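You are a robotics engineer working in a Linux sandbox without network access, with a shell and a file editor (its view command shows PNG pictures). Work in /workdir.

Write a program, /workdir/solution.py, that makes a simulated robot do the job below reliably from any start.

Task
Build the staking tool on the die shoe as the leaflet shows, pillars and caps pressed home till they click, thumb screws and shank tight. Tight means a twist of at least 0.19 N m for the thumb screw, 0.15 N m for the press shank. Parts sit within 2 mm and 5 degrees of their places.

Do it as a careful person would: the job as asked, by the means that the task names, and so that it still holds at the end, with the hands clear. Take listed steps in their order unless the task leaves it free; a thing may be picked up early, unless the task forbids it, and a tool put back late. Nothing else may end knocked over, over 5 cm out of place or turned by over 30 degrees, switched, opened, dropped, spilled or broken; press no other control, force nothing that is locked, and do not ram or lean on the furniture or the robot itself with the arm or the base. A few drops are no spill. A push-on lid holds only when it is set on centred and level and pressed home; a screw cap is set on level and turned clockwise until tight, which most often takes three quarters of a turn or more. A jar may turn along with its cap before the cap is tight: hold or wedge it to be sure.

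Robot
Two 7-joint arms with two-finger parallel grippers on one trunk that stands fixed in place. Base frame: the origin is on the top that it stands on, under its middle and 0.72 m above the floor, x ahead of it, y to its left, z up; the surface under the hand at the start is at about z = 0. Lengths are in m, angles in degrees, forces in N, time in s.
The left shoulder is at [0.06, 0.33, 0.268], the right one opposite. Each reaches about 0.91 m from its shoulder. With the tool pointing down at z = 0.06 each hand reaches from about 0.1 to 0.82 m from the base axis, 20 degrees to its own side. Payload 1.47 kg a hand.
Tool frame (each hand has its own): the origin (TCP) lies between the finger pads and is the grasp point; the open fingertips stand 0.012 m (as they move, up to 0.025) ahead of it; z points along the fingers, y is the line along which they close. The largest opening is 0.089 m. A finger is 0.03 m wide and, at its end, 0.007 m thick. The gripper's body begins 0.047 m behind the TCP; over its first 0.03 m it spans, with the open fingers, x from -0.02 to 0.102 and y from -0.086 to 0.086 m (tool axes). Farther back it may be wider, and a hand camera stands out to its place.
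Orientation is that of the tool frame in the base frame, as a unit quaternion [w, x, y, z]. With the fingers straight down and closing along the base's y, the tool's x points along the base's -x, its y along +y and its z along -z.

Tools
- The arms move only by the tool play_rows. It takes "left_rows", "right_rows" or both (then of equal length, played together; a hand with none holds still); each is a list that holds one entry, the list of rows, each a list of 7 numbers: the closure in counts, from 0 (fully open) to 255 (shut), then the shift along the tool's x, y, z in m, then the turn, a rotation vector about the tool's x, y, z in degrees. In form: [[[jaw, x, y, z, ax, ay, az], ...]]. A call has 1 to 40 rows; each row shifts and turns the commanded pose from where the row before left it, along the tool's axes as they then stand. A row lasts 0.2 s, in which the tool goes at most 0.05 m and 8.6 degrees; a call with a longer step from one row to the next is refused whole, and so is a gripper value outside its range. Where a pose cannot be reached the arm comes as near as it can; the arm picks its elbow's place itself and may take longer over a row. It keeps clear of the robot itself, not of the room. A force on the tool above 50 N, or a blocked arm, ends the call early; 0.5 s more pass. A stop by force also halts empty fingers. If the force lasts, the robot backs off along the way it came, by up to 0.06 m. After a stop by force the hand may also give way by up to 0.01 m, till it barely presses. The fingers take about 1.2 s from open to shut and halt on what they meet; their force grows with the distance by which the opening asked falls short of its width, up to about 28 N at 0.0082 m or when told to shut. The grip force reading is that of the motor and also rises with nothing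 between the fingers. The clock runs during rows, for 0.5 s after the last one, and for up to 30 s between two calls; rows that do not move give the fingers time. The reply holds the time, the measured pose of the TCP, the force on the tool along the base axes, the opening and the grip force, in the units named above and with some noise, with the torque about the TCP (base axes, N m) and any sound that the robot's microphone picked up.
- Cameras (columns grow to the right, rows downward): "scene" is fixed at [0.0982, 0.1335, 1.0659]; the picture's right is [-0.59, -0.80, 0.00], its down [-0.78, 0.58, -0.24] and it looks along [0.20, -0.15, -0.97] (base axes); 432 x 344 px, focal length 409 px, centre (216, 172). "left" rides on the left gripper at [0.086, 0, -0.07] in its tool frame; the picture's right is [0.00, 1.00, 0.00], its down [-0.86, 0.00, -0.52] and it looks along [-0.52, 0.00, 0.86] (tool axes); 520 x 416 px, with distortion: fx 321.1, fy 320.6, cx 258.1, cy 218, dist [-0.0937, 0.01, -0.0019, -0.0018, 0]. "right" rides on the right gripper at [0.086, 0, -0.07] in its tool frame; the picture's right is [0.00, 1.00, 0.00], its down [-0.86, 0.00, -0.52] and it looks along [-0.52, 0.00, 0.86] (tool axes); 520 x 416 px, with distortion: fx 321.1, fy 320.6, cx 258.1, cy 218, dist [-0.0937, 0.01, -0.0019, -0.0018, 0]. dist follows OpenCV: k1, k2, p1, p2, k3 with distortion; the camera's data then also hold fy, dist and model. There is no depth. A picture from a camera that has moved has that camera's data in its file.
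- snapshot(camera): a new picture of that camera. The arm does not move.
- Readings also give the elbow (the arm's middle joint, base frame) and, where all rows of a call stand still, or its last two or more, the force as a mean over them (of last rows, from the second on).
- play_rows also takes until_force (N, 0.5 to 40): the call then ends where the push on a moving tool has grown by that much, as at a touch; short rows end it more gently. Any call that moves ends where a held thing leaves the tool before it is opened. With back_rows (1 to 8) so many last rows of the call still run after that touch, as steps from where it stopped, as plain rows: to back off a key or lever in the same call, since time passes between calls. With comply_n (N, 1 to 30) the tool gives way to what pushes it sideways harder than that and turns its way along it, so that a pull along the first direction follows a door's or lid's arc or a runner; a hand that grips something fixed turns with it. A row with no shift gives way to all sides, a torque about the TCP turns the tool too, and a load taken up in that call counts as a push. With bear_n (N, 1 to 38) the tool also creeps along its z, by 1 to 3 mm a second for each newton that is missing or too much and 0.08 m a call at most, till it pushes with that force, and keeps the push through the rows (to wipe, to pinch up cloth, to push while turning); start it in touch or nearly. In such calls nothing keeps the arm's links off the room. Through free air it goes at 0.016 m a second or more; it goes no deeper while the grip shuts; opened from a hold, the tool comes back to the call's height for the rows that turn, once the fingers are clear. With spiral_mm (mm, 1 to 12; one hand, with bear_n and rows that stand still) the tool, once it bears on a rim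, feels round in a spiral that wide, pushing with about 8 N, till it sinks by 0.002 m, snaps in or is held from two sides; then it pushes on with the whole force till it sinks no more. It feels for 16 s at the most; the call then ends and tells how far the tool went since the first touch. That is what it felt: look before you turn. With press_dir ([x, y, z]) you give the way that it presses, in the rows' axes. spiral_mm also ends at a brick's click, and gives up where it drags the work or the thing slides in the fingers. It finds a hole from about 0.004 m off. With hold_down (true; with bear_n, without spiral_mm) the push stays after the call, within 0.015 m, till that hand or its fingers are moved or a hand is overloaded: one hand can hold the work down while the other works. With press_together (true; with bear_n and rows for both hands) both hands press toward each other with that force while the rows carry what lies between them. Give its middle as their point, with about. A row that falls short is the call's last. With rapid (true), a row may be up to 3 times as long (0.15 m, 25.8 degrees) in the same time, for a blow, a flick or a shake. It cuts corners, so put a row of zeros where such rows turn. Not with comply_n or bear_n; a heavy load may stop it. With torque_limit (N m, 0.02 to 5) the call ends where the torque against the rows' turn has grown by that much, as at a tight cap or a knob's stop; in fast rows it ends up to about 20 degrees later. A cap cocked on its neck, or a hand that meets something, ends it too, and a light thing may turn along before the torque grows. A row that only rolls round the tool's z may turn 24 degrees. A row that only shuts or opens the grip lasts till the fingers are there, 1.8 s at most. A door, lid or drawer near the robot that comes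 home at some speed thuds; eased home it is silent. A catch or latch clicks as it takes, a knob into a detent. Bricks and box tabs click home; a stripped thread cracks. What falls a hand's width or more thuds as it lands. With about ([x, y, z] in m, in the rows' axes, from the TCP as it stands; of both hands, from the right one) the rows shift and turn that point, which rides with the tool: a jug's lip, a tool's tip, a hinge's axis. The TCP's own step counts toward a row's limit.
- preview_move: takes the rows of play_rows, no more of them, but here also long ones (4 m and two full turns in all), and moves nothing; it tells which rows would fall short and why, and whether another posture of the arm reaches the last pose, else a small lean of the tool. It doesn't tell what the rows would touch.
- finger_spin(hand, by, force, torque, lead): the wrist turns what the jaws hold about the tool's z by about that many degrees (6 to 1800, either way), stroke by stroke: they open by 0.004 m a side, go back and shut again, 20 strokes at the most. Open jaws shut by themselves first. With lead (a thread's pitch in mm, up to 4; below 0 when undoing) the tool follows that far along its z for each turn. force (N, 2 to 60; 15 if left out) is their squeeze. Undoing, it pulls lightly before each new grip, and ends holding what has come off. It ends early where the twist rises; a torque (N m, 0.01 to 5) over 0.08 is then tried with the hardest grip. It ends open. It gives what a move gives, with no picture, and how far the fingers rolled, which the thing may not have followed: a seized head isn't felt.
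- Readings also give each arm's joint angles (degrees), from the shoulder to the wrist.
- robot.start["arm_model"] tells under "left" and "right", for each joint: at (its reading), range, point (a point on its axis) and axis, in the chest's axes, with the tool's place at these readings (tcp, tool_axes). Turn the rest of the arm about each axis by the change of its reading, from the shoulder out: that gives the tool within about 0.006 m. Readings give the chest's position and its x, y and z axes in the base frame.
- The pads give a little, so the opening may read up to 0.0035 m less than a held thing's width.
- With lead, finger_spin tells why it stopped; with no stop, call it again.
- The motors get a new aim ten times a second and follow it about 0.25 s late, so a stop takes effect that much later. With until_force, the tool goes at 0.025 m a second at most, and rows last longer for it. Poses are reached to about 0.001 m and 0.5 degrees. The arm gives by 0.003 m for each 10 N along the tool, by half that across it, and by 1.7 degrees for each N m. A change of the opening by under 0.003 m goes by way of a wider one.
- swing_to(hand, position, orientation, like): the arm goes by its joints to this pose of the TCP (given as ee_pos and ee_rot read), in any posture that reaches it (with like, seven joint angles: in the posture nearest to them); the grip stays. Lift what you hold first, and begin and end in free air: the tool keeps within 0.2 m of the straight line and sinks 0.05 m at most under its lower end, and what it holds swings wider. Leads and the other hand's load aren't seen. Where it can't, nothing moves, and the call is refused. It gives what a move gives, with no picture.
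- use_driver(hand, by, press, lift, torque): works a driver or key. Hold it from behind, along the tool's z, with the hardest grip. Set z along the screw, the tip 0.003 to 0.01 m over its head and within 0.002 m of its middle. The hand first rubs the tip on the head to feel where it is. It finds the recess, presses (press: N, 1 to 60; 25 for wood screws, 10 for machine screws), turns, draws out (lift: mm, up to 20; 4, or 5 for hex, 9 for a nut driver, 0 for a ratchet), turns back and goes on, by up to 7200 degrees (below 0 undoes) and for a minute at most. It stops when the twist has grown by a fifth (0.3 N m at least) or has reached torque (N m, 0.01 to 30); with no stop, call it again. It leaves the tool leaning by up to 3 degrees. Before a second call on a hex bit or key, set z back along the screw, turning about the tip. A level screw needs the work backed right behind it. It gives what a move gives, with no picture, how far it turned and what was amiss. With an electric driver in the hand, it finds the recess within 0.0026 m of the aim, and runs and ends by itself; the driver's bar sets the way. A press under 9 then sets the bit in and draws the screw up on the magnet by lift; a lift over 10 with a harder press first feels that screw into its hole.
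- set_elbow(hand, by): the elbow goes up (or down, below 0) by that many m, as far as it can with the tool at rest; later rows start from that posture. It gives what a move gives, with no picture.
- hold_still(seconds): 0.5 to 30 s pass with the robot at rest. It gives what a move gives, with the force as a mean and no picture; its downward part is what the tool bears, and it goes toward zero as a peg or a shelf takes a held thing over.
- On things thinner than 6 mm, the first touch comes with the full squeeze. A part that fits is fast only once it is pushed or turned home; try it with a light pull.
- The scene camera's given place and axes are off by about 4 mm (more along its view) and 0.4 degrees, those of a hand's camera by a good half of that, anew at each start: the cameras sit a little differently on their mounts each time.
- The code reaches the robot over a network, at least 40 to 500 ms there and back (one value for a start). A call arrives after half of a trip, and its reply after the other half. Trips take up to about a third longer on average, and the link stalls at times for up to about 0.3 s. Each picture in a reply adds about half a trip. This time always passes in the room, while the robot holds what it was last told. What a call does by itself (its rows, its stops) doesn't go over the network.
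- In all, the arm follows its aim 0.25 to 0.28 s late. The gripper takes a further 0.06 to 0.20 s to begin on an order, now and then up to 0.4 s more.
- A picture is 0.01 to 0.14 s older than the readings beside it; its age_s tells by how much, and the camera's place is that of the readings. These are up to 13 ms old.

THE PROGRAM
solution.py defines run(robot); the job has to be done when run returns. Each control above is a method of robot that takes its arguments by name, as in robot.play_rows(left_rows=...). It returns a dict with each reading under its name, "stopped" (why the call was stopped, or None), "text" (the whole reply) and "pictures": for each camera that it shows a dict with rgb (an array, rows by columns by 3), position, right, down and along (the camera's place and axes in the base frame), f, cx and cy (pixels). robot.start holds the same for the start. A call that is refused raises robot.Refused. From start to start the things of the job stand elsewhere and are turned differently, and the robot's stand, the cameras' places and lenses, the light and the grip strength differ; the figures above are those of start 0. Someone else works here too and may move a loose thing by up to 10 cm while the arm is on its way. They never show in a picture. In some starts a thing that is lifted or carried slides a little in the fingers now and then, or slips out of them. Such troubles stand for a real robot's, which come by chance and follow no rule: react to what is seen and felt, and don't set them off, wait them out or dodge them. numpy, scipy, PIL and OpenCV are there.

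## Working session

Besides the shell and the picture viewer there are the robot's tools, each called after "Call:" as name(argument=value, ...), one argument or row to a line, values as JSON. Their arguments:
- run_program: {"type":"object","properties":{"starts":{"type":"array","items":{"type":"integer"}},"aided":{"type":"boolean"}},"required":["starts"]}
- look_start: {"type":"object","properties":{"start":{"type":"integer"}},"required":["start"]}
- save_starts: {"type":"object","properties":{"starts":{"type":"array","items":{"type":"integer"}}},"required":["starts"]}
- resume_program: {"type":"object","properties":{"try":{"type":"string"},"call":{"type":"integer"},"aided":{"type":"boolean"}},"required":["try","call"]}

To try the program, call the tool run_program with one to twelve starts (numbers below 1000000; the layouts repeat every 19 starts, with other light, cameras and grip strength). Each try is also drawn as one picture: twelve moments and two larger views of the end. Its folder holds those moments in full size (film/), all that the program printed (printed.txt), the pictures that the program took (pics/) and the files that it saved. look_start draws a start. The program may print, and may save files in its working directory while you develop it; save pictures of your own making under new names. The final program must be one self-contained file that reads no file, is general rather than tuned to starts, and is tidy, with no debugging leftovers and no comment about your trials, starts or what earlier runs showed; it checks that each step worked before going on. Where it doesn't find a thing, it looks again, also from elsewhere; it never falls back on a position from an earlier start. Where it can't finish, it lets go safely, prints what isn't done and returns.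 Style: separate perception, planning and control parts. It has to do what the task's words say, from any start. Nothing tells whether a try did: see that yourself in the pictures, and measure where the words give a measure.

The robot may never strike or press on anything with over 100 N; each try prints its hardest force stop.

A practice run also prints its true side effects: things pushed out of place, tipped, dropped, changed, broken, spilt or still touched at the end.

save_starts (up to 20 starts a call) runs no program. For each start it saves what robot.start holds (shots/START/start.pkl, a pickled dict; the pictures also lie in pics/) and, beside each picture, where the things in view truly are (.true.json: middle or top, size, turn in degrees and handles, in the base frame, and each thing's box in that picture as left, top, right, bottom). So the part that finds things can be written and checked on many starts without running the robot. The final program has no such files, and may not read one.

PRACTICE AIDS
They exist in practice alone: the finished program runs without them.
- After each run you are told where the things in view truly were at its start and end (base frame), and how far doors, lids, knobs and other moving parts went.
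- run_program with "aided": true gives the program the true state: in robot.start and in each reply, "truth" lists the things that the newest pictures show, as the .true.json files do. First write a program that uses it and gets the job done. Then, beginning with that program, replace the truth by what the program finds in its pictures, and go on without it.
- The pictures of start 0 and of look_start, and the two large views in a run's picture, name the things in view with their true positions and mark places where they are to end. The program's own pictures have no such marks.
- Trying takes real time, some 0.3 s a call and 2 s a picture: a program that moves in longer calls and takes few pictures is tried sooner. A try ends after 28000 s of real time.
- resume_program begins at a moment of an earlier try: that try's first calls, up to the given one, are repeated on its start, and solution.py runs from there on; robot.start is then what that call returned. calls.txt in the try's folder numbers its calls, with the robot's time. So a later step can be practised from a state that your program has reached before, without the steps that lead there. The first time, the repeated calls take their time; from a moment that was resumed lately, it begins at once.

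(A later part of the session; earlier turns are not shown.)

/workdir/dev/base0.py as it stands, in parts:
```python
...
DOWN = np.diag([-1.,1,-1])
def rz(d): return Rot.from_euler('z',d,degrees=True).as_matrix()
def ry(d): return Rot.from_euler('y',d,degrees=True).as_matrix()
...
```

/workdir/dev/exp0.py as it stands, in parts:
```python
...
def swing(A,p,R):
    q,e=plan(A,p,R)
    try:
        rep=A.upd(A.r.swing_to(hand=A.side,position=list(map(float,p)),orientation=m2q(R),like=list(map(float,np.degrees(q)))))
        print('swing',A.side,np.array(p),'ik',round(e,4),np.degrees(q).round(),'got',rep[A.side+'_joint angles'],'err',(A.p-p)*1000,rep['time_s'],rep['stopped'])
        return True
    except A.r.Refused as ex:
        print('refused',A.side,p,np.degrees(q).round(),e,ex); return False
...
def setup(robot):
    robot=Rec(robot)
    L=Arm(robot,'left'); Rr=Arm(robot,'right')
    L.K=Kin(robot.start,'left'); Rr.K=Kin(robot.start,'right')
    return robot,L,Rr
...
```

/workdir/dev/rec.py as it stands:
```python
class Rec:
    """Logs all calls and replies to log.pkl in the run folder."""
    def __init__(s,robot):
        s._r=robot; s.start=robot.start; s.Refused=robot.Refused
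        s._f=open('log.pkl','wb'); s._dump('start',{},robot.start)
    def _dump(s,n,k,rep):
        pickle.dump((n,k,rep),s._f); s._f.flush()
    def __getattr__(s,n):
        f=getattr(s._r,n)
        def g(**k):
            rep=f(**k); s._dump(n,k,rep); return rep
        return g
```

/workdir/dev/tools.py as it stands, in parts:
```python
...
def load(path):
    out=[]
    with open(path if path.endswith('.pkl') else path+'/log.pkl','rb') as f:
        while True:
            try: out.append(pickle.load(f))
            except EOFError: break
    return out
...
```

```bash
cd /workdir; cat > tmp/f.py <<'E'
import sys,re
for l in open(sys.argv[1]):
    if l.startswith(('go ','swing ')): 
        if 'stopped' in l and 'grew' not in l and 'touch' not in l: print('   ',l[l.index('stopped'):][:110])
        continue
    l=re.sub(r" p=\[.*?\]","",l); l=re.sub(r" T=\[.*?\]","",l); l=re.sub(r"'stops so far': '.*?'","",l); l=l.replace('array','')
    if l.startswith(('left_','right_','chest','time_s','left j','right j')): continue
    print(l.rstrip()[:230])
E
python tmp/f.py runs/008_start0/out.txt | cut -c1-200 | head -170
```

```text
===== dowel pin 0
shut           t=21.8 F=[0.4, 1.1, -0.4] w=0.008 g=27.6 {}
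hover          t=33.5 F=[0.1, -0.4, -0.6] w=0.008 g=27.7 {}
in hand (([ 0.4, -0. , 30.5]), 1, 123.0) expected [ 0.7 -0.9 30.6]
    stopped in row 8 (left hand): the force on the tool changed by as much as was asked; the commanded pose now li
down zb=3.9    t=36.1 F=[-0.8, 0.8, 0.0] w=0.008 g=28.0 {'stopped': "stopped in row 8 (left hand): the force on the tool changed by as much as was asked; the commanded pose now lies on the row's line,
bear8 zb=3.8   t=38.0 F=[-1.1, 2.7, 7.2] w=0.008 g=27.8 {}
open zb=3.9    t=39.7 F=[0.4, -0.3, 0.2] w=0.0175 g=0.1 {}
RESULT dowel pin (([  0., -23.,  19.]), 0, 123.0, [0.004, 0.034])
===== dowel pin 1
shut           t=54.0 F=[0.6, -0.4, -0.3] w=0.0081 g=27.3 {}
hover          t=65.3 F=[-0.7, 0.2, -0.3] w=0.0081 g=27.7 {}
in hand (([-0.7,  0.1, 31.3]), 1, -110.0) expected [-0.6  0.1 31. ]
    stopped in row 8 (left hand): the force on the tool changed by as much as was asked; the commanded pose now li
down zb=3.8    t=68.0 F=[0.3, 0.4, 1.2] w=0.0081 g=28.1 {'stopped': "stopped in row 8 (left hand): the force on the tool changed by as much as was asked; the commanded pose now lies on the row's line,
bear8 zb=3.6   t=69.9 F=[-1.4, 3.5, 7.9] w=0.0081 g=27.4 {}
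open zb=3.7    t=71.9 F=[-0.1, -0.9, 0.8] w=0.0174 g=0.0 {}
RESULT dowel pin (([ 0., 23., 19.]), 0, -109.0, [0.004, 0.034])
===== anvil block 0
shut           t=93.9 F=[0.3, 0.5, -0.6] w=0.0399 g=27.8 {}
hover          t=101.5 F=[0.9, 0.3, -2.5] w=0.0399 g=27.5 {}
in hand (([-1. ,  0.3, 20.3]), 0, 90.0) expected [-1.3143  0.0517 20.5   ]
    stopped in row 7 (right hand): the force on the tool changed by as much as was asked; the commanded pose now l
down zb=20.0   t=104.2 F=[0.6, -0.8, -1.6] w=0.0399 g=27.4 {'stopped': "stopped in row 7 (right hand): the force on the tool changed by as much as was asked; the commanded pose now lies on the row's l
bear8 zb=19.9  t=106.1 F=[-0.3, -5.0, 5.4] w=0.0399 g=28.0 {}
open zb=20.1   t=107.5 F=[0.8, 0.4, 0.0] w=0.0495 g=0.1 {}
RESULT anvil block (([ 0.,  1., 28.]), 0, 90.0, [0.02, 0.036])
===== stop post 0
shut           t=121.8 F=[0.2, 0.1, -0.2] w=0.0145 g=28.5 {}
hover          t=131.1 F=[0.1, 0.1, -1.1] w=0.0145 g=27.3 {}
in hand (([-0.1, -0.6, 42.3]), 1, -15.0) expected [ 0.  -1.  40.3]
    stopped in row 7 (right hand): the force on the tool changed by as much as was asked; the commanded pose now l
down zb=4.0    t=133.5 F=[1.1, -0.5, 0.1] w=0.0145 g=28.2 {'stopped': "stopped in row 7 (right hand): the force on the tool changed by as much as was asked; the commanded pose now lies on the row's li
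bear8 zb=3.9   t=135.3 F=[-4.2, -1.4, 7.9] w=0.0145 g=27.7 {}
open zb=3.9    t=137.0 F=[-0.9, 0.2, 0.4] w=0.0255 g=0.0 {}
RESULT stop post (([  0., -47.,  33.]), 0, -15.0, [0.004, 0.062])
===== stop post 1
shut           t=156.0 F=[0.0, -0.7, 0.9] w=0.015 g=28.2 {}
hover          t=166.9 F=[0.0, 0.8, -0.4] w=0.015 g=28.0 {}
in hand (([ 0. ,  0.4, 39.1]), 0, 170.0) expected [ 0.   0.  39.4]
    stopped in row 8 (left hand): the force on the tool changed by as much as was asked; the commanded pose now li
down zb=4.0    t=169.6 F=[0.5, -0.5, 0.5] w=0.015 g=28.0 {'stopped': "stopped in row 8 (left hand): the force on the tool changed by as much as was asked; the commanded pose now lies on the row's line
bear8 zb=3.7   t=171.4 F=[-0.8, 0.4, 7.3] w=0.015 g=28.2 {}
open zb=3.7    t=173.1 F=[0.2, -0.5, -0.1] w=0.0259 g=0.1 {}
RESULT stop post (([ 0., 47., 33.]), 0, 169.0, [0.004, 0.062])
===== guide pillar 0
shut           t=186.6 F=[-0.5, 0.5, 0.2] w=0.0161 g=27.7 {}
hover          t=195.8 F=[-0.6, 0.0, -0.9] w=0.0161 g=27.4 {}
in hand (([-0.2, -0.2, 51.1]), 0, -90.0) expected [ 0.5 -0.5 51.2]
    stopped in row 8 (left hand): the force on the tool changed by as much as was asked; the commanded pose now li
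down zb=4.2    t=198.6 F=[-1.0, -4.7, -4.1] w=0.0161 g=28.1 {'stopped': "stopped in row 8 (left hand): the force on the tool changed by as much as was asked; the commanded pose now lies on the row's l
bear8 zb=4.2   t=200.4 F=[-3.4, 0.1, 4.9] w=0.0161 g=27.6 {}
bear15 zb=4.2  t=202.7 F=[-5.0, 5.4, 13.6] w=0.0161 g=28.2 {}
bear22 zb=-5.7 t=204.9 F=[-3.5, 1.4, 15.0] w=0.0161 g=27.8 {}
bear30 zb=-21.3 t=207.2 F=[-4.3, 0.2, 18.3] w=0.0161 g=27.5 {}
bear38 zb=-47.7 t=209.5 F=[-8.5, 4.9, 34.1] w=0.0161 g=28.0 {}
open zb=-47.6  t=211.5 F=[0.6, -0.9, 0.4] w=0.0261 g=0.1 {}
RESULT guide pillar (([  0., -72.,  50.]), 0, -90.0, [0.004, 0.096])
===== guide pillar 1
shut           t=228.5 F=[0.0, -0.5, 0.8] w=0.0161 g=27.5 {}
hover          t=238.8 F=[0.6, 0.6, -1.0] w=0.0161 g=27.9 {}
in hand (([-0.3, -0.6, 50.5]), 1, -90.0) expected [-0.4 -1.1 50.6]
    stopped in row 7 (left hand): the force on the tool changed by as much as was asked; the commanded pose now li
down zb=4.1    t=241.4 F=[-1.3, -2.2, -2.6] w=0.0161 g=28.1 {'stopped': "stopped in row 7 (left hand): the force on the tool changed by as much as was asked; the commanded pose now lies on the row's l
bear8 zb=4.1   t=243.2 F=[-3.3, 0.2, 4.4] w=0.0161 g=27.0 {}
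bear15 zb=4.1  t=245.5 F=[-7.0, 4.2, 14.5] w=0.0161 g=28.3 {}
bear22 zb=-4.4 t=247.8 F=[-7.2, 2.2, 14.9] w=0.0161 g=27.6 {}
bear30 zb=-21.1 t=250.0 F=[-7.6, -0.3, 17.3] w=0.0161 g=28.5 {}
bear38 zb=-47.2 t=252.3 F=[-12.0, 2.1, 30.2] w=0.0161 g=27.7 {}
open zb=-47.1  t=254.0 F=[0.1, 0.3, 1.2] w=0.0259 g=0.1 {}
RESULT guide pillar (([ 0., 72., 50.]), 0, -90.0, [0.004, 0.096])
===== die spring 0
shut           t=276.4 F=[-2.1, -0.5, 0.4] w=0.0259 g=28.3 {}
hover          t=285.1 F=[0.5, -0.6, -0.8] w=0.0259 g=28.2 {}
in hand (([-1. , -0.5, 32.4]), 0, -108.0) expected [-0.8 -0.3 32.4]
    stopped in row 23 (right hand): the force on the tool changed by as much as was asked; the commanded pose now 
down zb=19.8   t=290.9 F=[0.2, -0.8, 0.1] w=0.0259 g=27.7 {'stopped': "stopped in row 23 (right hand): the force on the tool changed by as much as was asked; the commanded pose now lies on the row's l
bear8 zb=19.7  t=292.8 F=[-1.8, 0.0, 6.3] w=0.0259 g=28.4 {}
open zb=19.6   t=294.5 F=[0.7, -0.6, 1.1] w=0.0359 g=0.0 {}
RESULT die spring (([  0., -72.,  44.]), 0, -108.0, [0.02, 0.068])
===== die spring 1
shut           t=311.8 F=[1.0, -0.3, 0.9] w=0.0257 g=27.7 {}
hover          t=323.3 F=[-0.3, 0.6, -0.8] w=0.0257 g=27.9 {}
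in hand (([ 0.2,  0. , 33.1]), 0, -134.0) expected [ 0.2 -0.6 33. ]
    stopped in row 23 (right hand): the force on the tool changed by as much as was asked; the commanded pose now 
down zb=20.1   t=329.0 F=[-0.7, 0.2, 0.6] w=0.0253 g=28.2 {'stopped': "stopped in row 23 (right hand): the force on the tool changed by as much as was asked; the commanded pose now lies on the row's l
bear8 zb=19.2  t=330.8 F=[-0.8, -1.1, 8.1] w=0.0246 g=28.5 {}
open zb=19.2   t=332.3 F=[-0.6, -1.0, 0.0] w=0.0361 g=0.0 {}
RESULT die spring (([ 0., 72., 44.]), 0, -125.0, [0.02, 0.068])
===== punch plate 0
shut           t=349.2 F=[-0.2, 0.8, 1.0] w=0.0441 g=27.6 {}
hover          t=356.5 F=[-0.7, 0.0, -2.6] w=0.0441 g=27.5 {}
in hand (([ 0.7,  0.5, 20.4]), 0, -90.0) expected [ 0.6913  0.4496 20.1   ]
    stopped in row 11 (right hand): the force on the tool changed by as much as was asked; the commanded pose now 
down zb=68.0   t=359.8 F=[0.3, 0.7, -2.5] w=0.0441 g=27.4 {'stopped': "stopped in row 11 (right hand): the force on the tool changed by as much as was asked; the commanded pose now lies on the row's l
bear8 zb=67.9  t=361.6 F=[-4.4, -1.5, 5.5] w=0.0441 g=28.4 {}
open zb=68.2   t=363.3 F=[0.8, -0.6, -0.5] w=0.0541 g=0.1 {}
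RESULT punch plate (([ 0., -0., 74.]), 0, -90.0, [0.068, 0.08])
===== backing plate 0
shut           t=380.2 F=[-0.7, -0.5, 1.0] w=0.0442 g=27.9 {}
hover          t=390.1 F=[0.2, -0.5, -1.8] w=0.0442 g=28.0 {}
in hand (([-0.5,  0.3, 20.6]), 0, 90.0) expected [ 0.1888 -0.2331 20.1   ]
    stopped in row 6 (right hand): the force on the tool changed by as much as was asked; the commanded pose now l
down zb=80.0   t=392.4 F=[0.5, 0.2, -0.8] w=0.0442 g=28.0 {'stopped': "stopped in row 6 (right hand): the force on the tool changed by as much as was asked; the commanded pose now lies on the row's li
bear8 zb=80.0  t=394.3 F=[-0.5, 0.7, 4.3] w=0.0442 g=27.9 {}
open zb=80.4   t=395.9 F=[0.0, 0.2, -0.7] w=0.0536 g=0.0 {}
RESULT backing plate (([ 2.,  2., 88.]), 0, 90.0, [0.08, 0.096])
===== thumb screw 0
shut           t=417.9 F=[0.5, 0.8, 0.2] w=0.0241 g=28.2 {}
hover          t=427.3 F=[-0.2, 0.4, -0.8] w=0.0241 g=27.9 {}
in hand (([ 0.4, -0.2, 36.2]), 0, 23.0) expected [ 0.5 -0.3 36.2]
    stopped in row 4 (left hand): the force on the tool changed by as much as was asked; the commanded pose now li
down zb=96.4   t=429.0 F=[-0.4, 0.1, 0.4] w=0.0241 g=28.0 {'stopped': "stopped in row 4 (left hand): the force on the tool changed by as much as was asked; the commanded pose now lies on the row's lin
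bear8 zb=96.3  t=430.9 F=[-1.5, 2.1, 8.0] w=0.0241 g=27.7 {}
spiral zb=84.8 t=447.2 F=[-0.2, 0.2, -0.4] w=0.0236 g=28.3 {'stopped': 'stopped in row 4 (left hand): it sank and bears again, or is held from two sides; the commanded pose is now the measured one', '
spin zb=81.9   t=514.8 F=[0.7, -0.6, -0.4] w=0.0355 g=0.1 {'fingers rolled': 1030.0, 'strokes': 7}
fingers rolled: 1030.0
strokes: 7
spin zb=80.0   t=581.8 F=[0.3, -0.3, 0.0] w=0.0355 g=0.2 {'stopped': 'the twist at the wrist rose to the torque asked for', 'fingers rolled': 747.0, 'strokes': 7}
fingers rolled: 747.0
strokes: 7
stopped: the twist at the wrist rose to the torque asked for
open zb=79.9   t=583.2 F=[-0.4, -0.3, 0.7] w=0.034 g=0.0 {}
RESULT thumb screw (([  0., -33.,  94.]), 0, 35.0, [0.075, 0.114])
===== thumb screw 1
shut           t=599.6 F=[-0.2, 0.5, 0.1] w=0.0237 g=27.5 {}
hover          t=607.4 F=[-0.2, 0.1, 0.4] w=0.0237 g=28.1 {}
in hand (([ 0.8,  0.6, 36.9]), 1, 132.0) expected [ 0.8  0.2 36.2]
    stopped in row 4 (left hand): the force on the tool changed by as much as was asked; the commanded pose now li
down zb=96.8   t=609.1 F=[-0.1, -0.3, 0.6] w=0.0237 g=27.8 {'stopped': "stopped in row 4 (left hand): the force on the tool changed by as much as was asked; the commanded pose now lies on the row's li
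bear8 zb=96.6  t=611.0 F=[-1.4, -0.2, 6.8] w=0.0233 g=28.2 {}
spiral zb=94.5 t=627.8 F=[1.1, 0.9, 8.5] w=0.0233 g=28.4 {'the left tool went since the first touch': [-0.0002, -0.0005, -0.0019]}
spin zb=93.2   t=690.3 F=[1.3, 0.4, 0.4] w=0.0358 g=0.0 {'fingers rolled': 1010.0, 'strokes': 7}
fingers rolled: 1010.0
strokes: 7
spin zb=93.5   t=751.5 F=[-0.4, 0.5, -0.4] w=0.0358 g=0.1 {'fingers rolled': 900.0, 'strokes': 6}
fingers rolled: 900.0
strokes: 6
spin zb=93.7   t=812.6 F=[0.6, -0.4, -0.3] w=0.0358 g=0.2 {'fingers rolled': 900.0, 'strokes': 6}
fingers rolled: 900.0
strokes: 6
open zb=93.7   t=814.0 F=[0.0, 0.0, 0.6] w=0.0336 g=0.0 {}
RESULT thumb screw (([ -5.,  31., 116.]), 0, -155.0, [0.096, 0.135])
===== press shank 0
shut           t=837.4 F=[0.0, -0.4, -0.8] w=0.0245 g=28.2 {}
hover          t=845.8 F=[-0.8, -0.2, -2.1] w=0.0245 g=28.2 {}
in hand (([-0.4, -0. , 39.4]), 1, 32.0) expected [-0.3 -0.2 38.6]
    stopped in row 5 (right hand): the force on the tool changed by as much as was asked; the commanded pose now l
down zb=96.3   t=847.7 F=[-0.8, 0.8, 0.9] w=0.0245 g=27.4 {'stopped': "stopped in row 5 (right hand): the force on the tool changed by as much as was asked; the commanded pose now lies on the row's li
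bear8 zb=96.7  t=849.5 F=[-0.9, -1.2, 6.2] w=0.0245 g=27.9 {}
spin zb=93.0   t=915.5 F=[0.0, -0.1, -0.5] w=0.0373 g=0.1 {'fingers rolled': 1100.0, 'strokes': 7}
fingers rolled: 1100.0
strokes: 7
spin zb=90.7   t=972.3 F=[0.2, 0.0, 0.1] w=0.0375 g=0.0 {'stopped': 'the twist at the wrist rose to the torque asked for', 'fingers rolled': 530.0, 'strokes': 6}
fingers rolled: 530.0
strokes: 6
stopped: the twist at the wrist rose to the torque asked for
open zb=90.6   t=973.6 F=[-0.4, 0.0, 1.1] w=0.0334 g=0.1 {}
RESULT press shank (([  8.,  -2., 117.]), 0, -148.0, [0.089, 0.144])
===== pillar cap 0
refused left [np.float64(0.069), np.float64(-0.194), 0.2] [ 89.  12.   0. 107.   0.  61.  -1.] 2.618455766672135e-16 it found no way there; nothing moved
===== pillar cap 1
refused left [np.float64(0.184), np.float64(-0.161), 0.2] [ 76.   8.   0. 111.   0.  60. -14.] 9.205483015737869e-17 it found no way there; nothing moved
[{'name': 'anvil block', 'centre': [0.318, -0.049, 0.028], 'size': [0.068, 0.04, 0.016], 'yaw': 90.0, 'tilt': 0, 'foot_top_z': [0.02, 0.036]}, {'name': 'punch plate', 'centre': [0.318, -0.051, 0.074],
```

```bash
cd /workdir; cat > tmp/a.py <<'E'
import sys; sys.path.insert(0,'dev')
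from tools import *
for s in (0,2,5,6,16):
    print('--',s)
    for i,(n,k,r) in enumerate(load(f'runs/008_start{s}')):
        if r.get('heard') or 'left the tool' in str(r.get('stopped')) or 'passed' in str(r.get('stopped')):
            sd='left' if 'left_rows' in k or k.get('hand')=='left' else 'right'
            print(i,n,r['time_s'],r.get('heard'),{a:b for a,b in k.items() if 'rows' not in a and a not in('like','position','orientation')},r[sd+'_ee_pos'],r[sd+'_force'],str(r['stopped'])[:70])
E
python tmp/a.py; for s in 2 5 6 16; do echo "######## $s"; python tmp/f.py runs/008_start$s/out.txt | grep -v "stopped in row.*changed by" | grep -E "^(=====|in hand|RESULT|LOST|spiral|spin|refused|tilted|skip)" | sed -e 's/expected/exp/; s/RESULT [a-z ]*/R/' | cut -c1-95 | tr -s ' ' | awk '/^=====/{printf "\n"} {printf "%s | ",$0}' | cut -c1-330; done
```

```text
-- 0
139 play_rows 198.6 snap {'until_force': 6} [0.318, -0.1209, 0.1014] [-1.0, -4.7, -4.1] stopped in row 8 (left hand): the force on the tool changed by as much
169 play_rows 241.4 snap {'until_force': 6} [0.3182, 0.022, 0.1007] [-1.3, -2.2, -2.6] stopped in row 7 (left hand): the force on the tool changed by as much
-- 2
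121 play_rows 189.6 snap {'until_force': 6} [0.318, -0.0218, 0.1012] [0.2, -0.4, -3.1] stopped in row 8 (left hand): the force on the tool changed by as much
126 play_rows 199.9 pop {'bear_n': 38} [0.318, -0.0272, 0.0627] [0.4, 0.1, -0.9] stopped in row 4 (left hand): the force on the tool passed its limit a
150 play_rows 231.9 snap {'until_force': 6} [0.3178, 0.122, 0.1013] [0.5, -0.9, -2.8] stopped in row 8 (left hand): the force on the tool changed by as much
155 play_rows 242.6 pop {'bear_n': 38} [0.3182, 0.1201, 0.0533] [-0.6, 0.5, -0.6] stopped in row 6 (left hand): the force on the tool passed its limit a
316 play_rows 697.2 snap, snap {'bear_n': 15} [0.3179, -0.0215, 0.1138] [-3.2, -6.8, 14.0] None
336 play_rows 724.2 pop {} [0.3175, -0.022, 0.1556] [1.1, 0.6, -0.3] None
346 play_rows 737.6 snap {'bear_n': 15} [0.318, 0.1225, 0.1146] [-3.8, -6.4, 14.0] None
-- 5
142 play_rows 197.8 snap {'until_force': 6} [0.268, 0.0787, 0.1013] [0.4, 0.1, -2.2] stopped in row 8 (left hand): the force on the tool changed by as much
170 play_rows 238.2 snap {'bear_n': 8} [0.2684, 0.2214, 0.1025] [-9.1, 0.3, 8.3] None
282 play_rows 393.1 thud {} [0.3549, 0.4446, 0.1908] [0.9, 0.4, 0.4] stopped in row 7 (left hand): the held thing left the tool; the comman
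308 play_rows 426.9 snap {'bear_n': 22} [0.268, 0.082, 0.1053] [-4.0, -2.8, 16.8] None
324 play_rows 449.6 pop {'until_force': 8} [0.3449, 0.0866, 0.0582] [0.6, 0.6, 0.0] stopped in row 3 (left hand): the force on the tool changed by as much
327 play_rows 452.4 None {} [0.3481, 0.0832, 0.0396] [11.7, -4.0, 9.9] stopped in row 1 (left hand): the force on the tool passed its limit a
328 play_rows 454.2 pop {} [0.3471, 0.0821, 0.0458] [9.4, -0.3, 5.6] None
-- 6
38 play_rows 60.0 None {} [0.4653, 0.2997, 0.0774] [0.9, 0.1, 1.1] stopped in row 2 (left hand): the force on the tool passed its limit a
143 play_rows 232.6 snap {'until_force': 6} [0.3185, 0.0209, 0.1008] [-1.7, -2.3, -3.9] stopped in row 8 (left hand): the force on the tool changed by as much
282 finger_spin 479.9 thud {'hand': 'left', 'by': 1800, 'force': 25, 'torque': 0.3, 'lead': 1.5} [0.3183, -0.0493, 0.1489] [0.1, 0.9, 0.2] the grip shut on nothing
307 play_rows 518.2 snap {'until_force': 6} [0.3176, -0.1227, 0.1171] [2.3, -0.7, -2.1] stopped in row 7 (right hand): the force on the tool changed by as muc
341 play_rows 585.8 snap {'bear_n': 30} [0.3178, 0.0219, 0.1106] [-3.0, -0.1, 29.2] None
343 play_rows 590.4 pop {} [0.3181, 0.0218, 0.1066] [0.4, 0.1, 0.3] None
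-- 16
99 play_rows 149.2 snap {'until_force': 6} [0.3179, -0.2218, 0.1016] [-2.4, -1.4, -2.3] stopped in row 8 (left hand): the force on the tool changed by as much
125 play_rows 189.5 snap {'until_force': 6} [0.3181, -0.0771, 0.1007] [-1.5, 0.0, -2.9] stopped in row 8 (left hand): the force on the tool changed by as much
304 play_rows 846.0 snap {'bear_n': 15} [0.3182, -0.2217, 0.1163] [-10.1, -2.1, 15.5] None
325 play_rows 879.3 thud {} [0.3206, -0.0777, 0.1556] [0.4, 0.2, 0.0] None
333 play_rows 889.0 snap {'bear_n': 15} [0.3183, -0.0777, 0.117] [-10.5, -5.4, 15.2] None
######## 2

===== dowel pin 0 | in hand (([-1.2, -0.2, 30.2]), 1, 139.0) exp [-0.8 -0.4 30.7] | R(([ 0., -23., 19.]), 0, 138.0, [0.004, 0.034]) | 
===== dowel pin 1 | refused right [np.float64(0.127), np.float64(0.149), 0.2] [ 82. 4. 0. 117. -0. 59. -8.]  | 
===== anvil block 0 | in hand (([-0.1, 0.4, 21.1]), 0, -90.0) exp [-0.0518 0.1932 21.2 ] | R(([ 1., 1., 28.]), 0, -90.0, [0.02, 0.036]) | 
===== stop post 0 | in hand (([-1. , 0.1, 39.8]), 1, 157.0) exp [-0.2 0.2 39.6] | R(([ 0., -47., 33.]), 0, 158.0, [0.004, 0.062]) | 
===== stop post 1 | in hand (([ 0.2, -0.2, 39.5]), 0, 113.0) exp [-0.1 -0.1 39.4] | R(([ 0., 47., 33.]), 0, 112.0, [0.004, 0.062]) | 
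===== guide pillar 0 | in hand (([-0.1, -0.1, 51.1]), 0, -89.0) exp [ 0.3 -0. 51.2] | R(([ 0., -72., 51.]), 0, -90.0, [0.005, 0.097]) | 
===== guide pillar 1 | in hand (([-0.3, 0.4, 50.8]), 1, -90.0) exp [ 0.1 0.5 50.9] | R(([ 0., 72., 51.]), 0, -90.0, [0.005, 0.097]) | 
===== die spring 0 | in hand (([ 0.3, -0.1, 33.6]), 0, 142.0) exp [ 0. 0.1 33.4] | R(([ 1., -72., 44.]), 0, 142.0, [0.02, 0.068]) | 
===== die spring 1 | in hand (([-0.3, 0.4, 32.8]), 0, -103.0) exp [-0. 0.3 33.1] | R(([ 0., 72., 44.]), 0, -103.0, [0.02, 0.068]) | 
===== punch plate 0 | in hand (([-0.3, 0.2, 21.3]), 1, 90.0) exp [-0.5053 -0.0682 21.3 ] | R(([ 0., 1., 74.]), 0, 90.0, [0.068, 0.08]) | 
===== backing plate 0 | 
===== thumb screw 0 | in hand (([-0.1, 0. , 35.7]), 0, 150.0) exp [ 0.2 -0.6 35.4] | spin zb=77.8 t=470.4 F=[0.0, 0.5, 0.2] w=0.0359 g=0.1 {, 'fingers rolled': 1010.0, 'strokes': | spin zb=78.1 t=519.3 F=[-0.1, -0.6, 1.3] w=0.0367 g=0.2 {'stopped': 'the twist at the wrist r | R(([ -1., -32., 94.]), 0, 148.0, [0.075, 0.114]) | 
===== thumb screw 1 | in hand (([-0.3, -0.1, 36.5]), 1, -112.0) exp [ 0.1 -0. 35.9] | spin zb=76.9 t=613.4 F=[-0.2, 0.9, 0.1] w=0.0367 g=0.1 {, 'fingers rolled': 1050.0, 'strokes' | spin zb=76.3 t=661.1 F=[-0.6, -0.4, 0.5] w=0.0358 g=0.1 {'stopped': 'the twist at the wrist r | R(([ 1., 34., 94.]), 0, -112.0, [0.075, 0.114]) | 
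===== press shank 0 | skip | 
===== pillar cap 0 | in hand (([-0.3, 0.2, 22.7]), 2, -101.0) exp [-0.2 -0. 21.9] | R(([ 0., -72., 95.]), 0, -99.0, [0.087, 0.102]) | 
===== pillar cap 1 | in hand (([ 0.6, -0.2, 22.5]), 0, -99.0) exp [ 0.3 -0.1 22.8] | R(([ 0., 72., 95.]), 0, -94.0, [0.087, 0.102]) | 
######## 5

===== dowel pin 0 | in hand (([-0.9, 0.5, 30.4]), 0, 99.0) exp [-0.5 -0.4 30.3] | R(([ 0., -23., 19.]), 0, 101.0, [0.004, 0.034]) | 
===== dowel pin 1 | in hand (([-1. , 0.2, 30.7]), 1, -29.0) exp [-0.4 0. 30.8] | R(([ 0., 23., 19.]), 0, -28.0, [0.004, 0.034]) | 
===== anvil block 0 | in hand (([-1.2, -0.2, 23.6]), 0, -90.0) exp [-0.9487 -0.7681 21.5 ] | R(([ 1., -0., 28.]), 0, -90.0, [0.02, 0.036]) | 
===== stop post 0 | in hand (([-0.1, 0.5, 39.9]), 1, -117.0) exp [-0.7 0.7 40.3] | R(([ 0., -47., 33.]), 0, -117.0, [0.004, 0.062]) | 
===== stop post 1 | in hand (([ 0.9, 0.4, 40.3]), 1, -7.0) exp [ 0.9 -0.1 39.8] | R(([ 0., 47., 33.]), 0, -8.0, [0.004, 0.062]) | 
===== guide pillar 0 | in hand (([ 1.4, -0.3, 51.5]), 1, -90.0) exp [ 0.8 -0.3 51.3] | R(([ 0., -72., 50.]), 0, -90.0, [0.004, 0.096]) | 
===== guide pillar 1 | in hand (([-0.8, 0.4, 52.5]), 0, -86.0) exp [-0.5 0.6 51.6] | R(([ 0., 72., 50.]), 0, -84.0, [0.004, 0.096]) | 
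===== die spring 0 | in hand (([-0.5, -0.6, 32.2]), 0, 126.0) exp [-0.4 0.6 32.3] | R(([ 1., -72., 44.]), 0, 127.0, [0.02, 0.068]) | 
===== die spring 1 | in hand (([-0.9, -0.3, 33. ]), 1, 9.0) exp [-0.9 -0.4 32.9] | R(([ 1., 72., 44.]), 0, 12.0, [0.02, 0.068]) | 
===== punch plate 0 | in hand (([ 0.3, -0.1, 21.8]), 0, 90.0) exp [-0.2198 -0.178 21.5 ] | R(([ 0., -0., 74.]), 0, 90.0, [0.068, 0.08]) | 
===== backing plate 0 | 
===== thumb screw 0 | skip | 
===== thumb screw 1 | refused right [np.float64(0.179), np.float64(0.298), 0.2] [ 79. 36. -0. 72. 0. 73. -11.]  | 
===== press shank 0 | LOST t=393.1 F=[0.9, 0.4, 0.4] w=0.0 g=20.6 {'stopped': 'stopped in row 7 (left hand) | 
===== pillar cap 0 | in hand (([-0.6, 0.5, 23.7]), 0, 66.0) exp [-0.3 -0. 23. ] | R(([ 0., -72., 95.]), 0, 56.0, [0.087, 0.102]) | 
===== pillar cap 1 | 
######## 6

===== dowel pin 0 | in hand (([ 0.7, -0.4, 30.8]), 0, 128.0) exp [ 0.5 0.3 30.5] | spiral zb=10.1 t=42.5 F=[-0.4, -0.2, 0.2] w=0.0077 g=28.3 {'stopped': 'stopped in row 4 (left h | R(([ 0., -23., 19.]), 0, 135.0, [0.004, 0.034]) | 
===== dowel pin 1 | 
===== anvil block 0 | in hand (([ 1.5, 0. , 20.2]), 0, 90.0) exp [ 0.3698 -0.7767 20.8 ] | spiral zb=19.7 t=102.2 F=[0.1, -0.2, -3.8] w=0.0399 g=27.5 {'stopped': 'stopped in row 4 (right | R(([ 1., -0., 28.]), 0, 88.0, [0.02, 0.036]) | 
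===== stop post 0 | in hand (([ 0.1, -0.4, 40.7]), 0, 158.0) exp [-0.3 -0.1 40.4] | R(([ 0., -47., 33.]), 0, 160.0, [0.004, 0.062]) | 
===== stop post 1 | refused right [np.float64(0.169), np.float64(0.178), 0.2] [ 78. 11. -0. 108. -0. 61. -12.]  | 
===== guide pillar 0 | in hand (([-1.4, -0.5, 51.3]), 4, -98.0) exp [-0.8 0.3 51.3] | spiral zb=18.1 t=192.0 F=[-2.0, 1.3, 7.5] w=0.0157 g=27.7 {'the left tool went since the first  | R(([ 14., -109., 23.]), 111, 177.0, [-0.003, 0.049]) | 
===== guide pillar 1 | in hand (([-1.2, -0.4, 50.8]), 0, -90.0) exp [-1.5 0.4 50.7] | R(([ 0., 72., 50.]), 0, -90.0, [0.004, 0.096]) | 
===== die spring 0 | in hand (([-0. , 0.2, 32.9]), 0, 19.0) exp [-0.1 0.2 33.1] | R(([ -7., -66., 32.]), 90, 57.0, [0.015, 0.05]) | 
===== die spring 1 | in hand (([ 0.6, 0.7, 32.5]), 0, -34.0) exp [ 0.1 0.1 32.5] | R(([ 0., 72., 44.]), 0, -34.0, [0.02, 0.068]) | 
===== punch plate 0 | in hand (([-0. , 0.2, 21. ]), 1, -90.0) exp [-0.3249 0.1563 20.7 ] | R(([ 1., -0., 80.]), 10, -89.0, [0.059, 0.101]) | 
===== backing plate 0 | refused left [np.float64(0.136), np.float64(-0.187), 0.2] [ 82. 11. -0. 108. 0. 61. -65.]  | 
===== thumb screw 0 | in hand (([ 0.3, -0.7, 36.3]), 1, -122.0) exp [-0. -0.6 35.9] | spin zb=67.1 t=414.4 F=[1.3, -0.4, 0.3] w=0.0 g=22.9 {'stopped': 'the grip shut on nothing',  | spin zb=67.1 t=416.6 F=[0.1, -0.1, 0.9] w=0.0 g=22.7 {'stopped': 'the jaws are shut, and hold | spin zb=67.1 t=418.9 F=[0.3, -0.3, 0.0] w=0.0 g=22.7
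===== thumb screw 1 | tilted {'name': 'thumb screw', 'centre': [0.264, -0.195, 0.02], 'size': [0.024, 0.024, 0.039],  | 
===== press shank 0 | in hand (([ 0.3, 0.8, 39.4]), 1, 165.0) exp [ 0.3 0.4 38.5] | spin zb=82.9 t=479.9 F=[0.1, 0.9, 0.2] w=0.0 g=22.3 {'stopped': 'the grip shut on nothing', ' | spin zb=82.9 t=482.0 F=[0.2, 0.0, 0.3] w=0.0 g=22.8 {'stopped': 'the jaws are shut, and hold  | spin zb=82.9 t=484.2 F=[0.2, 0.2, 0.7] w=0.0 g=22.7 {'
===== pillar cap 0 | in hand (([ 0.3, 0.5, 23.5]), 1, 165.0) exp [ 0.4 0.9 23.2] | R(([ 0., -72., 95.]), 0, 163.0, [0.087, 0.102]) | 
===== pillar cap 1 | in hand (([ 0.3, 0. , 22.7]), 1, -11.0) exp [-0.1 -0.1 22.6] | spiral zb=91.4 t=578.7 F=[1.7, 4.6, 10.7] w=0.023 g=28.2 {'the right tool went since the first  | R(([ 0., 72., 95.]), 0, -21.0, [0.087, 0.102]) | 
######## 16

===== dowel pin 0 | in hand (([-1.1, -0.5, 30.7]), 1, 44.0) exp [-0.3 -0.4 30.5] | R(([ 0., -23., 19.]), 0, 43.0, [0.004, 0.034]) | 
===== dowel pin 1 | in hand (([ 0.1, 0.2, 30.1]), 1, 34.0) exp [ 0. -0.9 30.4] | spiral zb=3.8 t=75.1 F=[-0.8, 0.6, -0.3] w=0.0076 g=27.5 {'stopped': 'stopped in row 4 (right  | R(([ 0., 23., 19.]), 0, 35.0, [0.004, 0.034]) | 
===== anvil block 0 | refused left [np.float64(0.195), np.float64(-0.276), 0.2] [77. 31. -0. 79. 0. 70. -7.] 2.83052 | 
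===== stop post 0 | in hand (([-0.1, -0.3, 40.1]), 1, 49.0) exp [-0.1 0.3 40.2] | R(([ 0., -47., 33.]), 0, 48.0, [0.004, 0.062]) | 
===== stop post 1 | refused right [np.float64(0.24), np.float64(0.255), 0.2] [ 73. 29. 0. 82. 0. 69. -17.] 8 | 
===== guide pillar 0 | in hand (([ 0.8, -0. , 51.4]), 0, -90.0) exp [-0.1 0.7 51.3] | R(([ 0., -72., 50.]), 0, -90.0, [0.004, 0.096]) | 
===== guide pillar 1 | in hand (([ 1.3, -0.4, 51. ]), 0, -90.0) exp [ 1. 0.2 50.7] | R(([ 0., 72., 50.]), 0, -90.0, [0.004, 0.096]) | 
===== die spring 0 | in hand (([-0.7, -0.1, 32. ]), 0, 80.0) exp [ 0.2 -0.3 32. ] | R(([ 1., -72., 44.]), 0, 81.0, [0.02, 0.068]) | 
===== die spring 1 | in hand (([ 0.4, -0.2, 32.6]), 1, -108.0) exp [-0.2 0.4 32.5] | R(([ 1., 72., 44.]), 0, -108.0, [0.02, 0.068]) | 
===== punch plate 0 | in hand (([-0.1, -0.3, 19.6]), 1, 90.0) exp [-0.1805 0.2396 19.5 ] | spiral zb=68.0 t=305.8 F=[0.7, -0.3, -2.5] w=0.044 g=27.9 {'stopped': 'stopped in row 4 (right  | R(([ 0., -0., 74.]), 0, 90.0, [0.068, 0.08]) | 
===== backing plate 0 | refused left [np.float64(0.143), np.float64(-0.522), 0.2] [84. 79. 0. 1. -0. 90. 24.] 0.12159 | 
===== thumb screw 0 | in hand (([-0.7, -0.2, 37.2]), 1, -144.0) exp [-0.7 -0.1 36.7] | spin zb=77.3 t=404.5 F=[-0.2, -0.1, -0.5] w=0.0361 g=0.0 {'fingers rolled': 1060.0, 'strokes' | spin zb=76.6 t=449.7 F=[0.2, -0.2, -0.1] w=0.0357 g=0.1 {'stopped': 'the twist at the wrist r | R(([ 0., -33., 94.]), 0, -144.0, [0.075, 0.114]) | 
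===== thumb screw 1 | in hand (([ 0.2, -0.1, 35.4]), 1, 62.0) exp [ 0.1 -0.3 34.5] | spin zb=77.0 t=547.8 F=[0.0, 0.0, -1.2] w=0.0369 g=0.1 {'fingers rolled': 1150.0, 'strokes':  | spin zb=77.4 t=583.7 F=[0.2, 0.3, -0.8] w=0.0367 g=0.1 {'stopped': 'the twist at the wrist ro | R(([ 0., 33., 94.]), 0, 62.0, [0.075, 0.114]) | 
===== press shank 0 | in hand (([-0.1, 0.2, 39.2]), 1, 117.0) exp [-0.1 -0.1 38.7] | spin zb=80.5 t=681.8 F=[-0.8, 0.8, 0.0] w=0.0376 g=0.0 {'fingers rolled': 1160.0, 'strokes':  | spin zb=80.6 t=744.9 F=[0.0, -0.1, -0.3] w=0.0376 g=0.0 {'fingers rolled': 900.0, 'strokes':  | spin zb=80.2 t=807.4 F=[0.1, -0.3, 0.9] w=0.0376 g=0.
===== pillar cap 0 | in hand (([ 0.6, -0.1, 23.3]), 1, -173.0) exp [-0.1 -0.8 23. ] | R(([ 0., -72., 95.]), 0, -164.0, [0.087, 0.102]) | 
===== pillar cap 1 | in hand (([ 0.3, 0. , 23.1]), 1, -116.0) exp [-0.2 -0.5 23. ] | R(([ 0., 72., 95.]), 0, -124.0, [0.087, 0.102]) | 
```

```bash
cd /workdir
cat > tmp/reach.py <<'E'
def run(robot):
    robot,L,Rr=setup(robot)
    s=int(os.getcwd().split('start')[-1])
    import sys; sys.stdout=open('out.txt','w',buffering=1)
    rng=np.random.default_rng(s); out=[]
    A,O=(L,Rr)
    swing(Rr,[0.3,-0.45,0.3],rz(-90)@DOWN); swing(L,[0.3,0.45,0.3],rz(90)@DOWN)
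    def prev(A,p,R):
        rows=A.rows(p+[0,0,0.12]-R[:,2]*0.0,R,9,999); 
        rows.append([0]+list(map(float,R.T@np.array([0,0,-0.12])))+[0,0,0])
        r=robot.preview_move(**{A.side+'_rows':[rows]}); return r['text']
    if s%2==0:
        swing(Rr,[0.22,-0.66,0.32],rz(-90)@DOWN)
        for az in (-90,-45,0,45):
          for yaw0 in (0,90,180,270):
            a=np.radians(az); e=np.array([np.cos(a),np.sin(a),0]); b=np.array([0.06,0.33,0])
            yaw=az+yaw0+(20 if yaw0==0 else 0)
            swing(A,b+np.array([np.cos(a*0.8),np.sin(a*0.8),0])*0.36+[0,0,0.25],rz(yaw)@DOWN)
            for i in range(22):
                r=rng.uniform(0.11,0.30); tilt=rng.choice([0,0,rng.uniform(-35,55)]); R=rz(yaw+rng.uniform(-40,40))@ry(tilt)@DOWN
                p=b+e*r+[0,0,rng.uniform(0.025,0.06)]
                out.append((A.side,p,R,A.rep,prev(A,p,R)))
    else:
        A=Rr
        swing(L,[0.22,0.66,0.32],rz(90)@DOWN); swing(Rr,[0.4,-0.1,0.3],rz(-90)@DOWN)
        for yaw in (-90,-180,-250,0):
            swing(A,[0.33,0.1,0.25],rz(yaw)@DOWN)
            for i in range(90):
                tilt=rng.choice([0,0,rng.uniform(-35,55)]); R=rz(yaw+rng.uniform(-45,45))@ry(tilt)@DOWN
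                p=np.array([rng.uniform(0.02,0.3),rng.uniform(-0.1,0.52),rng.uniform(0.025,0.06)])
                out.append((A.side,p,R,A.rep,prev(A,p,R)))
    pickle.dump(out,open('reach.pkl','wb'))
E
cat dev/base0.py dev/rec.py dev/kin0.py dev/exp0.py tmp/reach.py > solution.py
cat > tmp/a.py <<'E'
import sys; sys.path.insert(0,'dev')
from tools import *
np.set_printoptions(precision=1,suppress=True)
for s,nm in ((2,'backing plate'),(5,'backing plate'),(6,'dowel pin')):
    print('--',s); last=None
    for i,(n,k,r) in enumerate(load(f'runs/008_start{s}')):
        cur=[t['centre'] for t in r.get('truth',[]) if t['name']==nm]
        if cur and cur!=last and (s!=6 or i<45): print(i,n,r.get('time_s'),cur,r.get('left_ee_pos'),r.get('right_ee_pos'))
        if cur: last=cur
E
python tmp/a.py; grep -A12 "== backing" runs/008_start2/out.txt | cut -c1-150 | head -14
```

```text
-- 2
0 start 0.0 [[0.353, -0.177, 0.008]] [0.347, 0.181, 0.3493] [0.445, -0.1264, 0.2833]
232 play_rows 361.8 [[0.355, -0.184, 0.008]] [0.2497, 0.6197, 0.3204] [0.3528, -0.1764, 0.0685]
233 play_rows 362.7 [[0.369, -0.233, 0.008]] [0.2498, 0.6197, 0.3204] [0.3524, -0.1765, 0.0683]
238 play_rows 368.7 [[0.369, -0.227, 0.017]] [0.2498, 0.6197, 0.3204] [0.3534, -0.1764, 0.0301]
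239 play_rows 369.6 [[0.369, -0.233, 0.008]] [0.2498, 0.6197, 0.3203] [0.3529, -0.1773, 0.0289]
240 play_rows 371.3 [[0.371, -0.203, 0.022]] [0.2498, 0.6197, 0.3204] [0.3523, -0.1782, 0.0264]
241 play_rows 373.4 [[0.378, -0.253, 0.008]] [0.2498, 0.6197, 0.3204] [0.3522, -0.1781, 0.0264]
-- 5
0 start 0.0 [[0.137, 0.129, 0.008]] [0.3961, 0.4305, 0.3424] [0.388, 0.0527, 0.3002]
262 play_rows 365.5 [[0.131, 0.195, 0.008]] [0.1371, 0.1299, 0.0283] [0.2499, -0.6199, 0.32]
-- 6
0 start 0.0 [[0.455, 0.162, 0.015], [0.452, 0.3, 0.015]] [0.4316, 0.1671, 0.2489] [0.3925, -0.2454, 0.3394]
14 play_rows 23.6 [[0.454, 0.16, 0.142], [0.452, 0.3, 0.015]] [0.4542, 0.161, 0.1722] [0.2503, -0.6197, 0.3198]
15 play_rows 26.5 [[0.322, -0.074, 0.14], [0.452, 0.3, 0.015]] [0.3221, -0.0735, 0.1701] [0.2503, -0.6197, 0.3198]
16 play_rows 28.6 [[0.319, -0.07, 0.044], [0.452, 0.3, 0.015]] [0.3189, -0.0694, 0.0741] [0.2503, -0.6197, 0.3198]
17 play_rows 29.5 [[0.319, -0.073, 0.042], [0.452, 0.3, 0.015]] [0.3191, -0.0722, 0.0726] [0.2503, -0.6197, 0.3198]
18 play_rows 30.4 [[0.319, -0.072, 0.044], [0.452, 0.3, 0.015]] [0.3189, -0.071, 0.0741] [0.2503, -0.6197, 0.3198]
19 play_rows 31.3 [[0.319, -0.072, 0.043], [0.452, 0.3, 0.015]] [0.319, -0.071, 0.0737] [0.2503, -0.6197, 0.3198]
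20 play_rows 32.2 [[0.32, -0.072, 0.042], [0.452, 0.3, 0.015]] [0.3196, -0.0713, 0.0728] [0.2503, -0.6197, 0.3198]
21 snapshot None [[0.32, -0.072, 0.042]] None None
22 play_rows 34.1 [[0.32, -0.073, 0.035]] [0.32, -0.0723, 0.0652] [0.2503, -0.6197, 0.3198]
23 play_rows 36.0 [[0.321, -0.074, 0.035]] [0.3204, -0.0735, 0.065] [0.2503, -0.6197, 0.3198]
24 play_rows 42.5 [[0.318, -0.071, 0.027]] [0.3186, -0.069, 0.0556] [0.2503, -0.6197, 0.3198]
25 play_rows 43.8 [[0.318, -0.073, 0.019]] [0.3185, -0.0689, 0.0555] [0.2503, -0.6197, 0.3198]
31 snapshot None [[0.318, -0.073, 0.019], [0.452, 0.3, 0.015]] None None
===== backing plate 0
swing right [ 0.353 -0.177  0.2  ] ik 0.0 [  28.  -26.    0.  146.   -0.   59. -147.] got [28.6, -25.8, -0.9, 146.5, -0.5, 59.2, -146.8] err [ 0.1 -0.
go right [ 0.353  -0.177   0.0284] err mm [0.1    0.     9.1889] deg [ 0.1145 -0.005  -0.2728] stopped in row 4 (right hand): the force on the tool ch
shut           t=371.3 p=[ 352.3 -178.2   26.4] F=[-0.3, 0.0, 0.2] T=[0.01, -0.02, 0.02] w=0.0 g=21.5 {'stops so far': '2, the hardest at 50 N'}
go right [ 0.353 -0.177  0.2  ] err mm [ 1.1  0.2 -0.2] deg [ 0.219  -0.239  -0.1583] None 375.1 [28.7, -25.6, -1.1, 146.4, -0.5, 58.9, -146.9]
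===== thumb screw 0
swing right [ 0.25 -0.62  0.32] ik 0.0 [ -57.  -26.   -0.  127.   -0.   79. -147.] got [-53.5, -25.7, -2.7, 126.4, -1.1, 79.4, -145.6] err [-0.4 -0.2 
swing left [0.478 0.1   0.2  ] ik 0.0 [ 29.   3.  -0. 118.   0.  59. -61.] got [18.5, 3.4, 10.6, 117.7, -0.7, 59.2, -60.6] err [ 0.2 -1.4  0.2] 382.1 
go left [0.478  0.1    0.0554] err mm [-0.6    0.4   -0.181] deg [0.081  0.4052 0.1621] None 389.9 [18.9, 17.4, 9.9, 126.5, -4.8, 36.8, -57.7]
shut           t=392.4 p=[477.4 100.2  55.4] F=[-0.2, -1.3, 0.4] T=[0.03, 0.02, -0.01] w=0.0243 g=25.8 {'stops so far': '2, the hardest at 50 N'}
go left [0.478  0.1    0.1799] err mm [ 1.4 -0.3  0.2] deg [0.     0.1621 0.1621] None 394.5 [17.6, 4.8, 11.4, 119.5, -1.0, 55.9, -60.4]
go left [0.3174 0.0172 0.1799] err mm [-1.   1.   0.1] deg [0.     0.1621 0.1621] None 396.8 [27.8, -9.8, 22.1, 135.1, 4.7, 54.2, -43.1]
hover          t=401.6 p=[318.   16.9 158.7] F=[-0.4, 1.0, -0.5] T=[0.01, 0.0, -0.02] w=0.0243 g=25.4 {'stops so far': '2, the hardest at 50 N'}
```

Call:
run_program(
  starts=[2,3],
  aided=true,
)

```text
start 2: the program ran to its end; ended at 132 s after 371 calls; force stops 0; side effects: none; picture: runs/009_start2/film.png
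truly, at the start (base frame, m): anvil block middle [0.219, -0.008, 0.008], turned -165.0 degrees; punch plate middle [0.545, -0.24, 0.006], turned 19.0 degrees; backing plate middle [0.353, -0.177, 0.008], turned -5.0 degrees; dowel pin middle [0.45, 0.159, 0.015], turned 139.0 degrees; stop post middle [0.429, 0.066, 0.029], turned 156.0 degrees; die spring middle [0.251, -0.336, 0.024], turned 142.0 degrees; staking punch middle [0.129, 0.251, 0.004], turned 69.0 degrees; dowel pin middle [0.127, 0.149, 0.015], turned -79.0 degrees; stop post middle [0.478, -0.035, 0.029], turned 114.0 degrees; die spring middle [0.396, -0.406, 0.024], turned -103.0 degrees; staking punch middle [0.376, 0.082, 0.004], turned 161.0 degrees; guide pillar middle [0.423, 0.385, 0.05], turned -90.0 degrees; thumb screw middle [0.478, 0.1, 0.02], turned 149.0 degrees; pillar cap middle [0.204, -0.077, 0.008], turned -102.0 degrees; guide pillar middle [0.423, 0.335, 0.05], turned -90.0 degrees; thumb screw middle [0.207, 0.135, 0.02], turned -112.0 degrees
truly, at the end (base frame, m): anvil block middle [0.219, -0.008, 0.008], turned -165.0 degrees; punch plate middle [0.545, -0.24, 0.006], turned 19.0 degrees; backing plate middle [0.353, -0.177, 0.008], turned -5.0 degrees; dowel pin middle [0.45, 0.159, 0.015], turned 139.0 degrees; stop post middle [0.429, 0.066, 0.029], turned 156.0 degrees; staking punch middle [0.129, 0.251, 0.004], turned 69.0 degrees; dowel pin middle [0.127, 0.149, 0.015], turned -79.0 degrees; stop post middle [0.478, -0.035, 0.029], turned 114.0 degrees; staking punch middle [0.376, 0.082, 0.004], turned 161.0 degrees; guide pillar middle [0.423, 0.385, 0.05], turned -90.0 degrees; thumb screw middle [0.478, 0.1, 0.02], turned 149.0 degrees; pillar cap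 middle [0.204, -0.077, 0.008], turned -102.0 degrees; guide pillar middle [0.423, 0.335, 0.05], turned -90.0 degrees; thumb screw middle [0.207, 0.135, 0.02], turned -112.0 degrees; pillar cap middle [0.351, -0.075, 0.008], turned -90.0 degrees; press shank middle [0.486, 0.463, 0.028], turned -117.0 degrees

start 3: the program ran to its end; ended at 69 s after 368 calls; force stops 0; side effects: none; picture: runs/009_start3/film.png
truly, at the start (base frame, m): anvil block middle [0.346, 0.173, 0.008], turned -40.0 degrees; punch plate middle [0.409, -0.177, 0.006], turned -91.0 degrees; backing plate middle [0.096, 0.083, 0.008], turned -35.0 degrees; stop post middle [0.143, 0.164, 0.029], turned 161.0 degrees; die spring middle [0.369, -0.016, 0.024], turned -161.0 degrees; staking punch middle [0.396, 0.479, 0.004], turned 91.0 degrees; dowel pin middle [0.381, 0.451, 0.015], turned -106.0 degrees; stop post middle [0.391, 0.385, 0.029], turned -49.0 degrees; die spring middle [0.259, -0.219, 0.024], turned -144.0 degrees; staking punch middle [0.471, 0.519, 0.004], turned -120.0 degrees; guide pillar middle [0.323, 0.485, 0.05], turned -90.0 degrees; thumb screw middle [0.387, 0.344, 0.02], turned -87.0 degrees; pillar cap middle [0.36, -0.306, 0.008], turned 16.0 degrees; guide pillar middle [0.323, 0.435, 0.05], turned -90.0 degrees; thumb screw middle [0.065, 0.166, 0.02], turned 155.0 degrees; pillar cap middle [0.307, -0.031, 0.008], turned -150.0 degrees
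truly, at the end (base frame, m): anvil block middle [0.346, 0.173, 0.008], turned -40.0 degrees; punch plate middle [0.409, -0.177, 0.006], turned -91.0 degrees; backing plate middle [0.096, 0.083, 0.008], turned -35.0 degrees; stop post middle [0.143, 0.164, 0.029], turned 161.0 degrees; die spring middle [0.369, -0.016, 0.024], turned -161.0 degrees; staking punch middle [0.396, 0.479, 0.004], turned 91.0 degrees; dowel pin middle [0.381, 0.451, 0.015], turned -106.0 degrees; stop post middle [0.391, 0.385, 0.029], turned -49.0 degrees; die spring middle [0.259, -0.219, 0.024], turned -144.0 degrees; staking punch middle [0.471, 0.519, 0.004], turned -120.0 degrees; guide pillar middle [0.323, 0.485, 0.05], turned -90.0 degrees; thumb screw middle [0.387, 0.344, 0.02], turned -87.0 degrees; pillar cap middle [0.36, -0.306, 0.008], turned 16.0 degrees; guide pillar middle [0.323, 0.435, 0.05], turned -90.0 degrees; thumb screw middle [0.065, 0.166, 0.02], turned 155.0 degrees; pillar cap middle [0.307, -0.031, 0.008], turned -150.0 degrees
```

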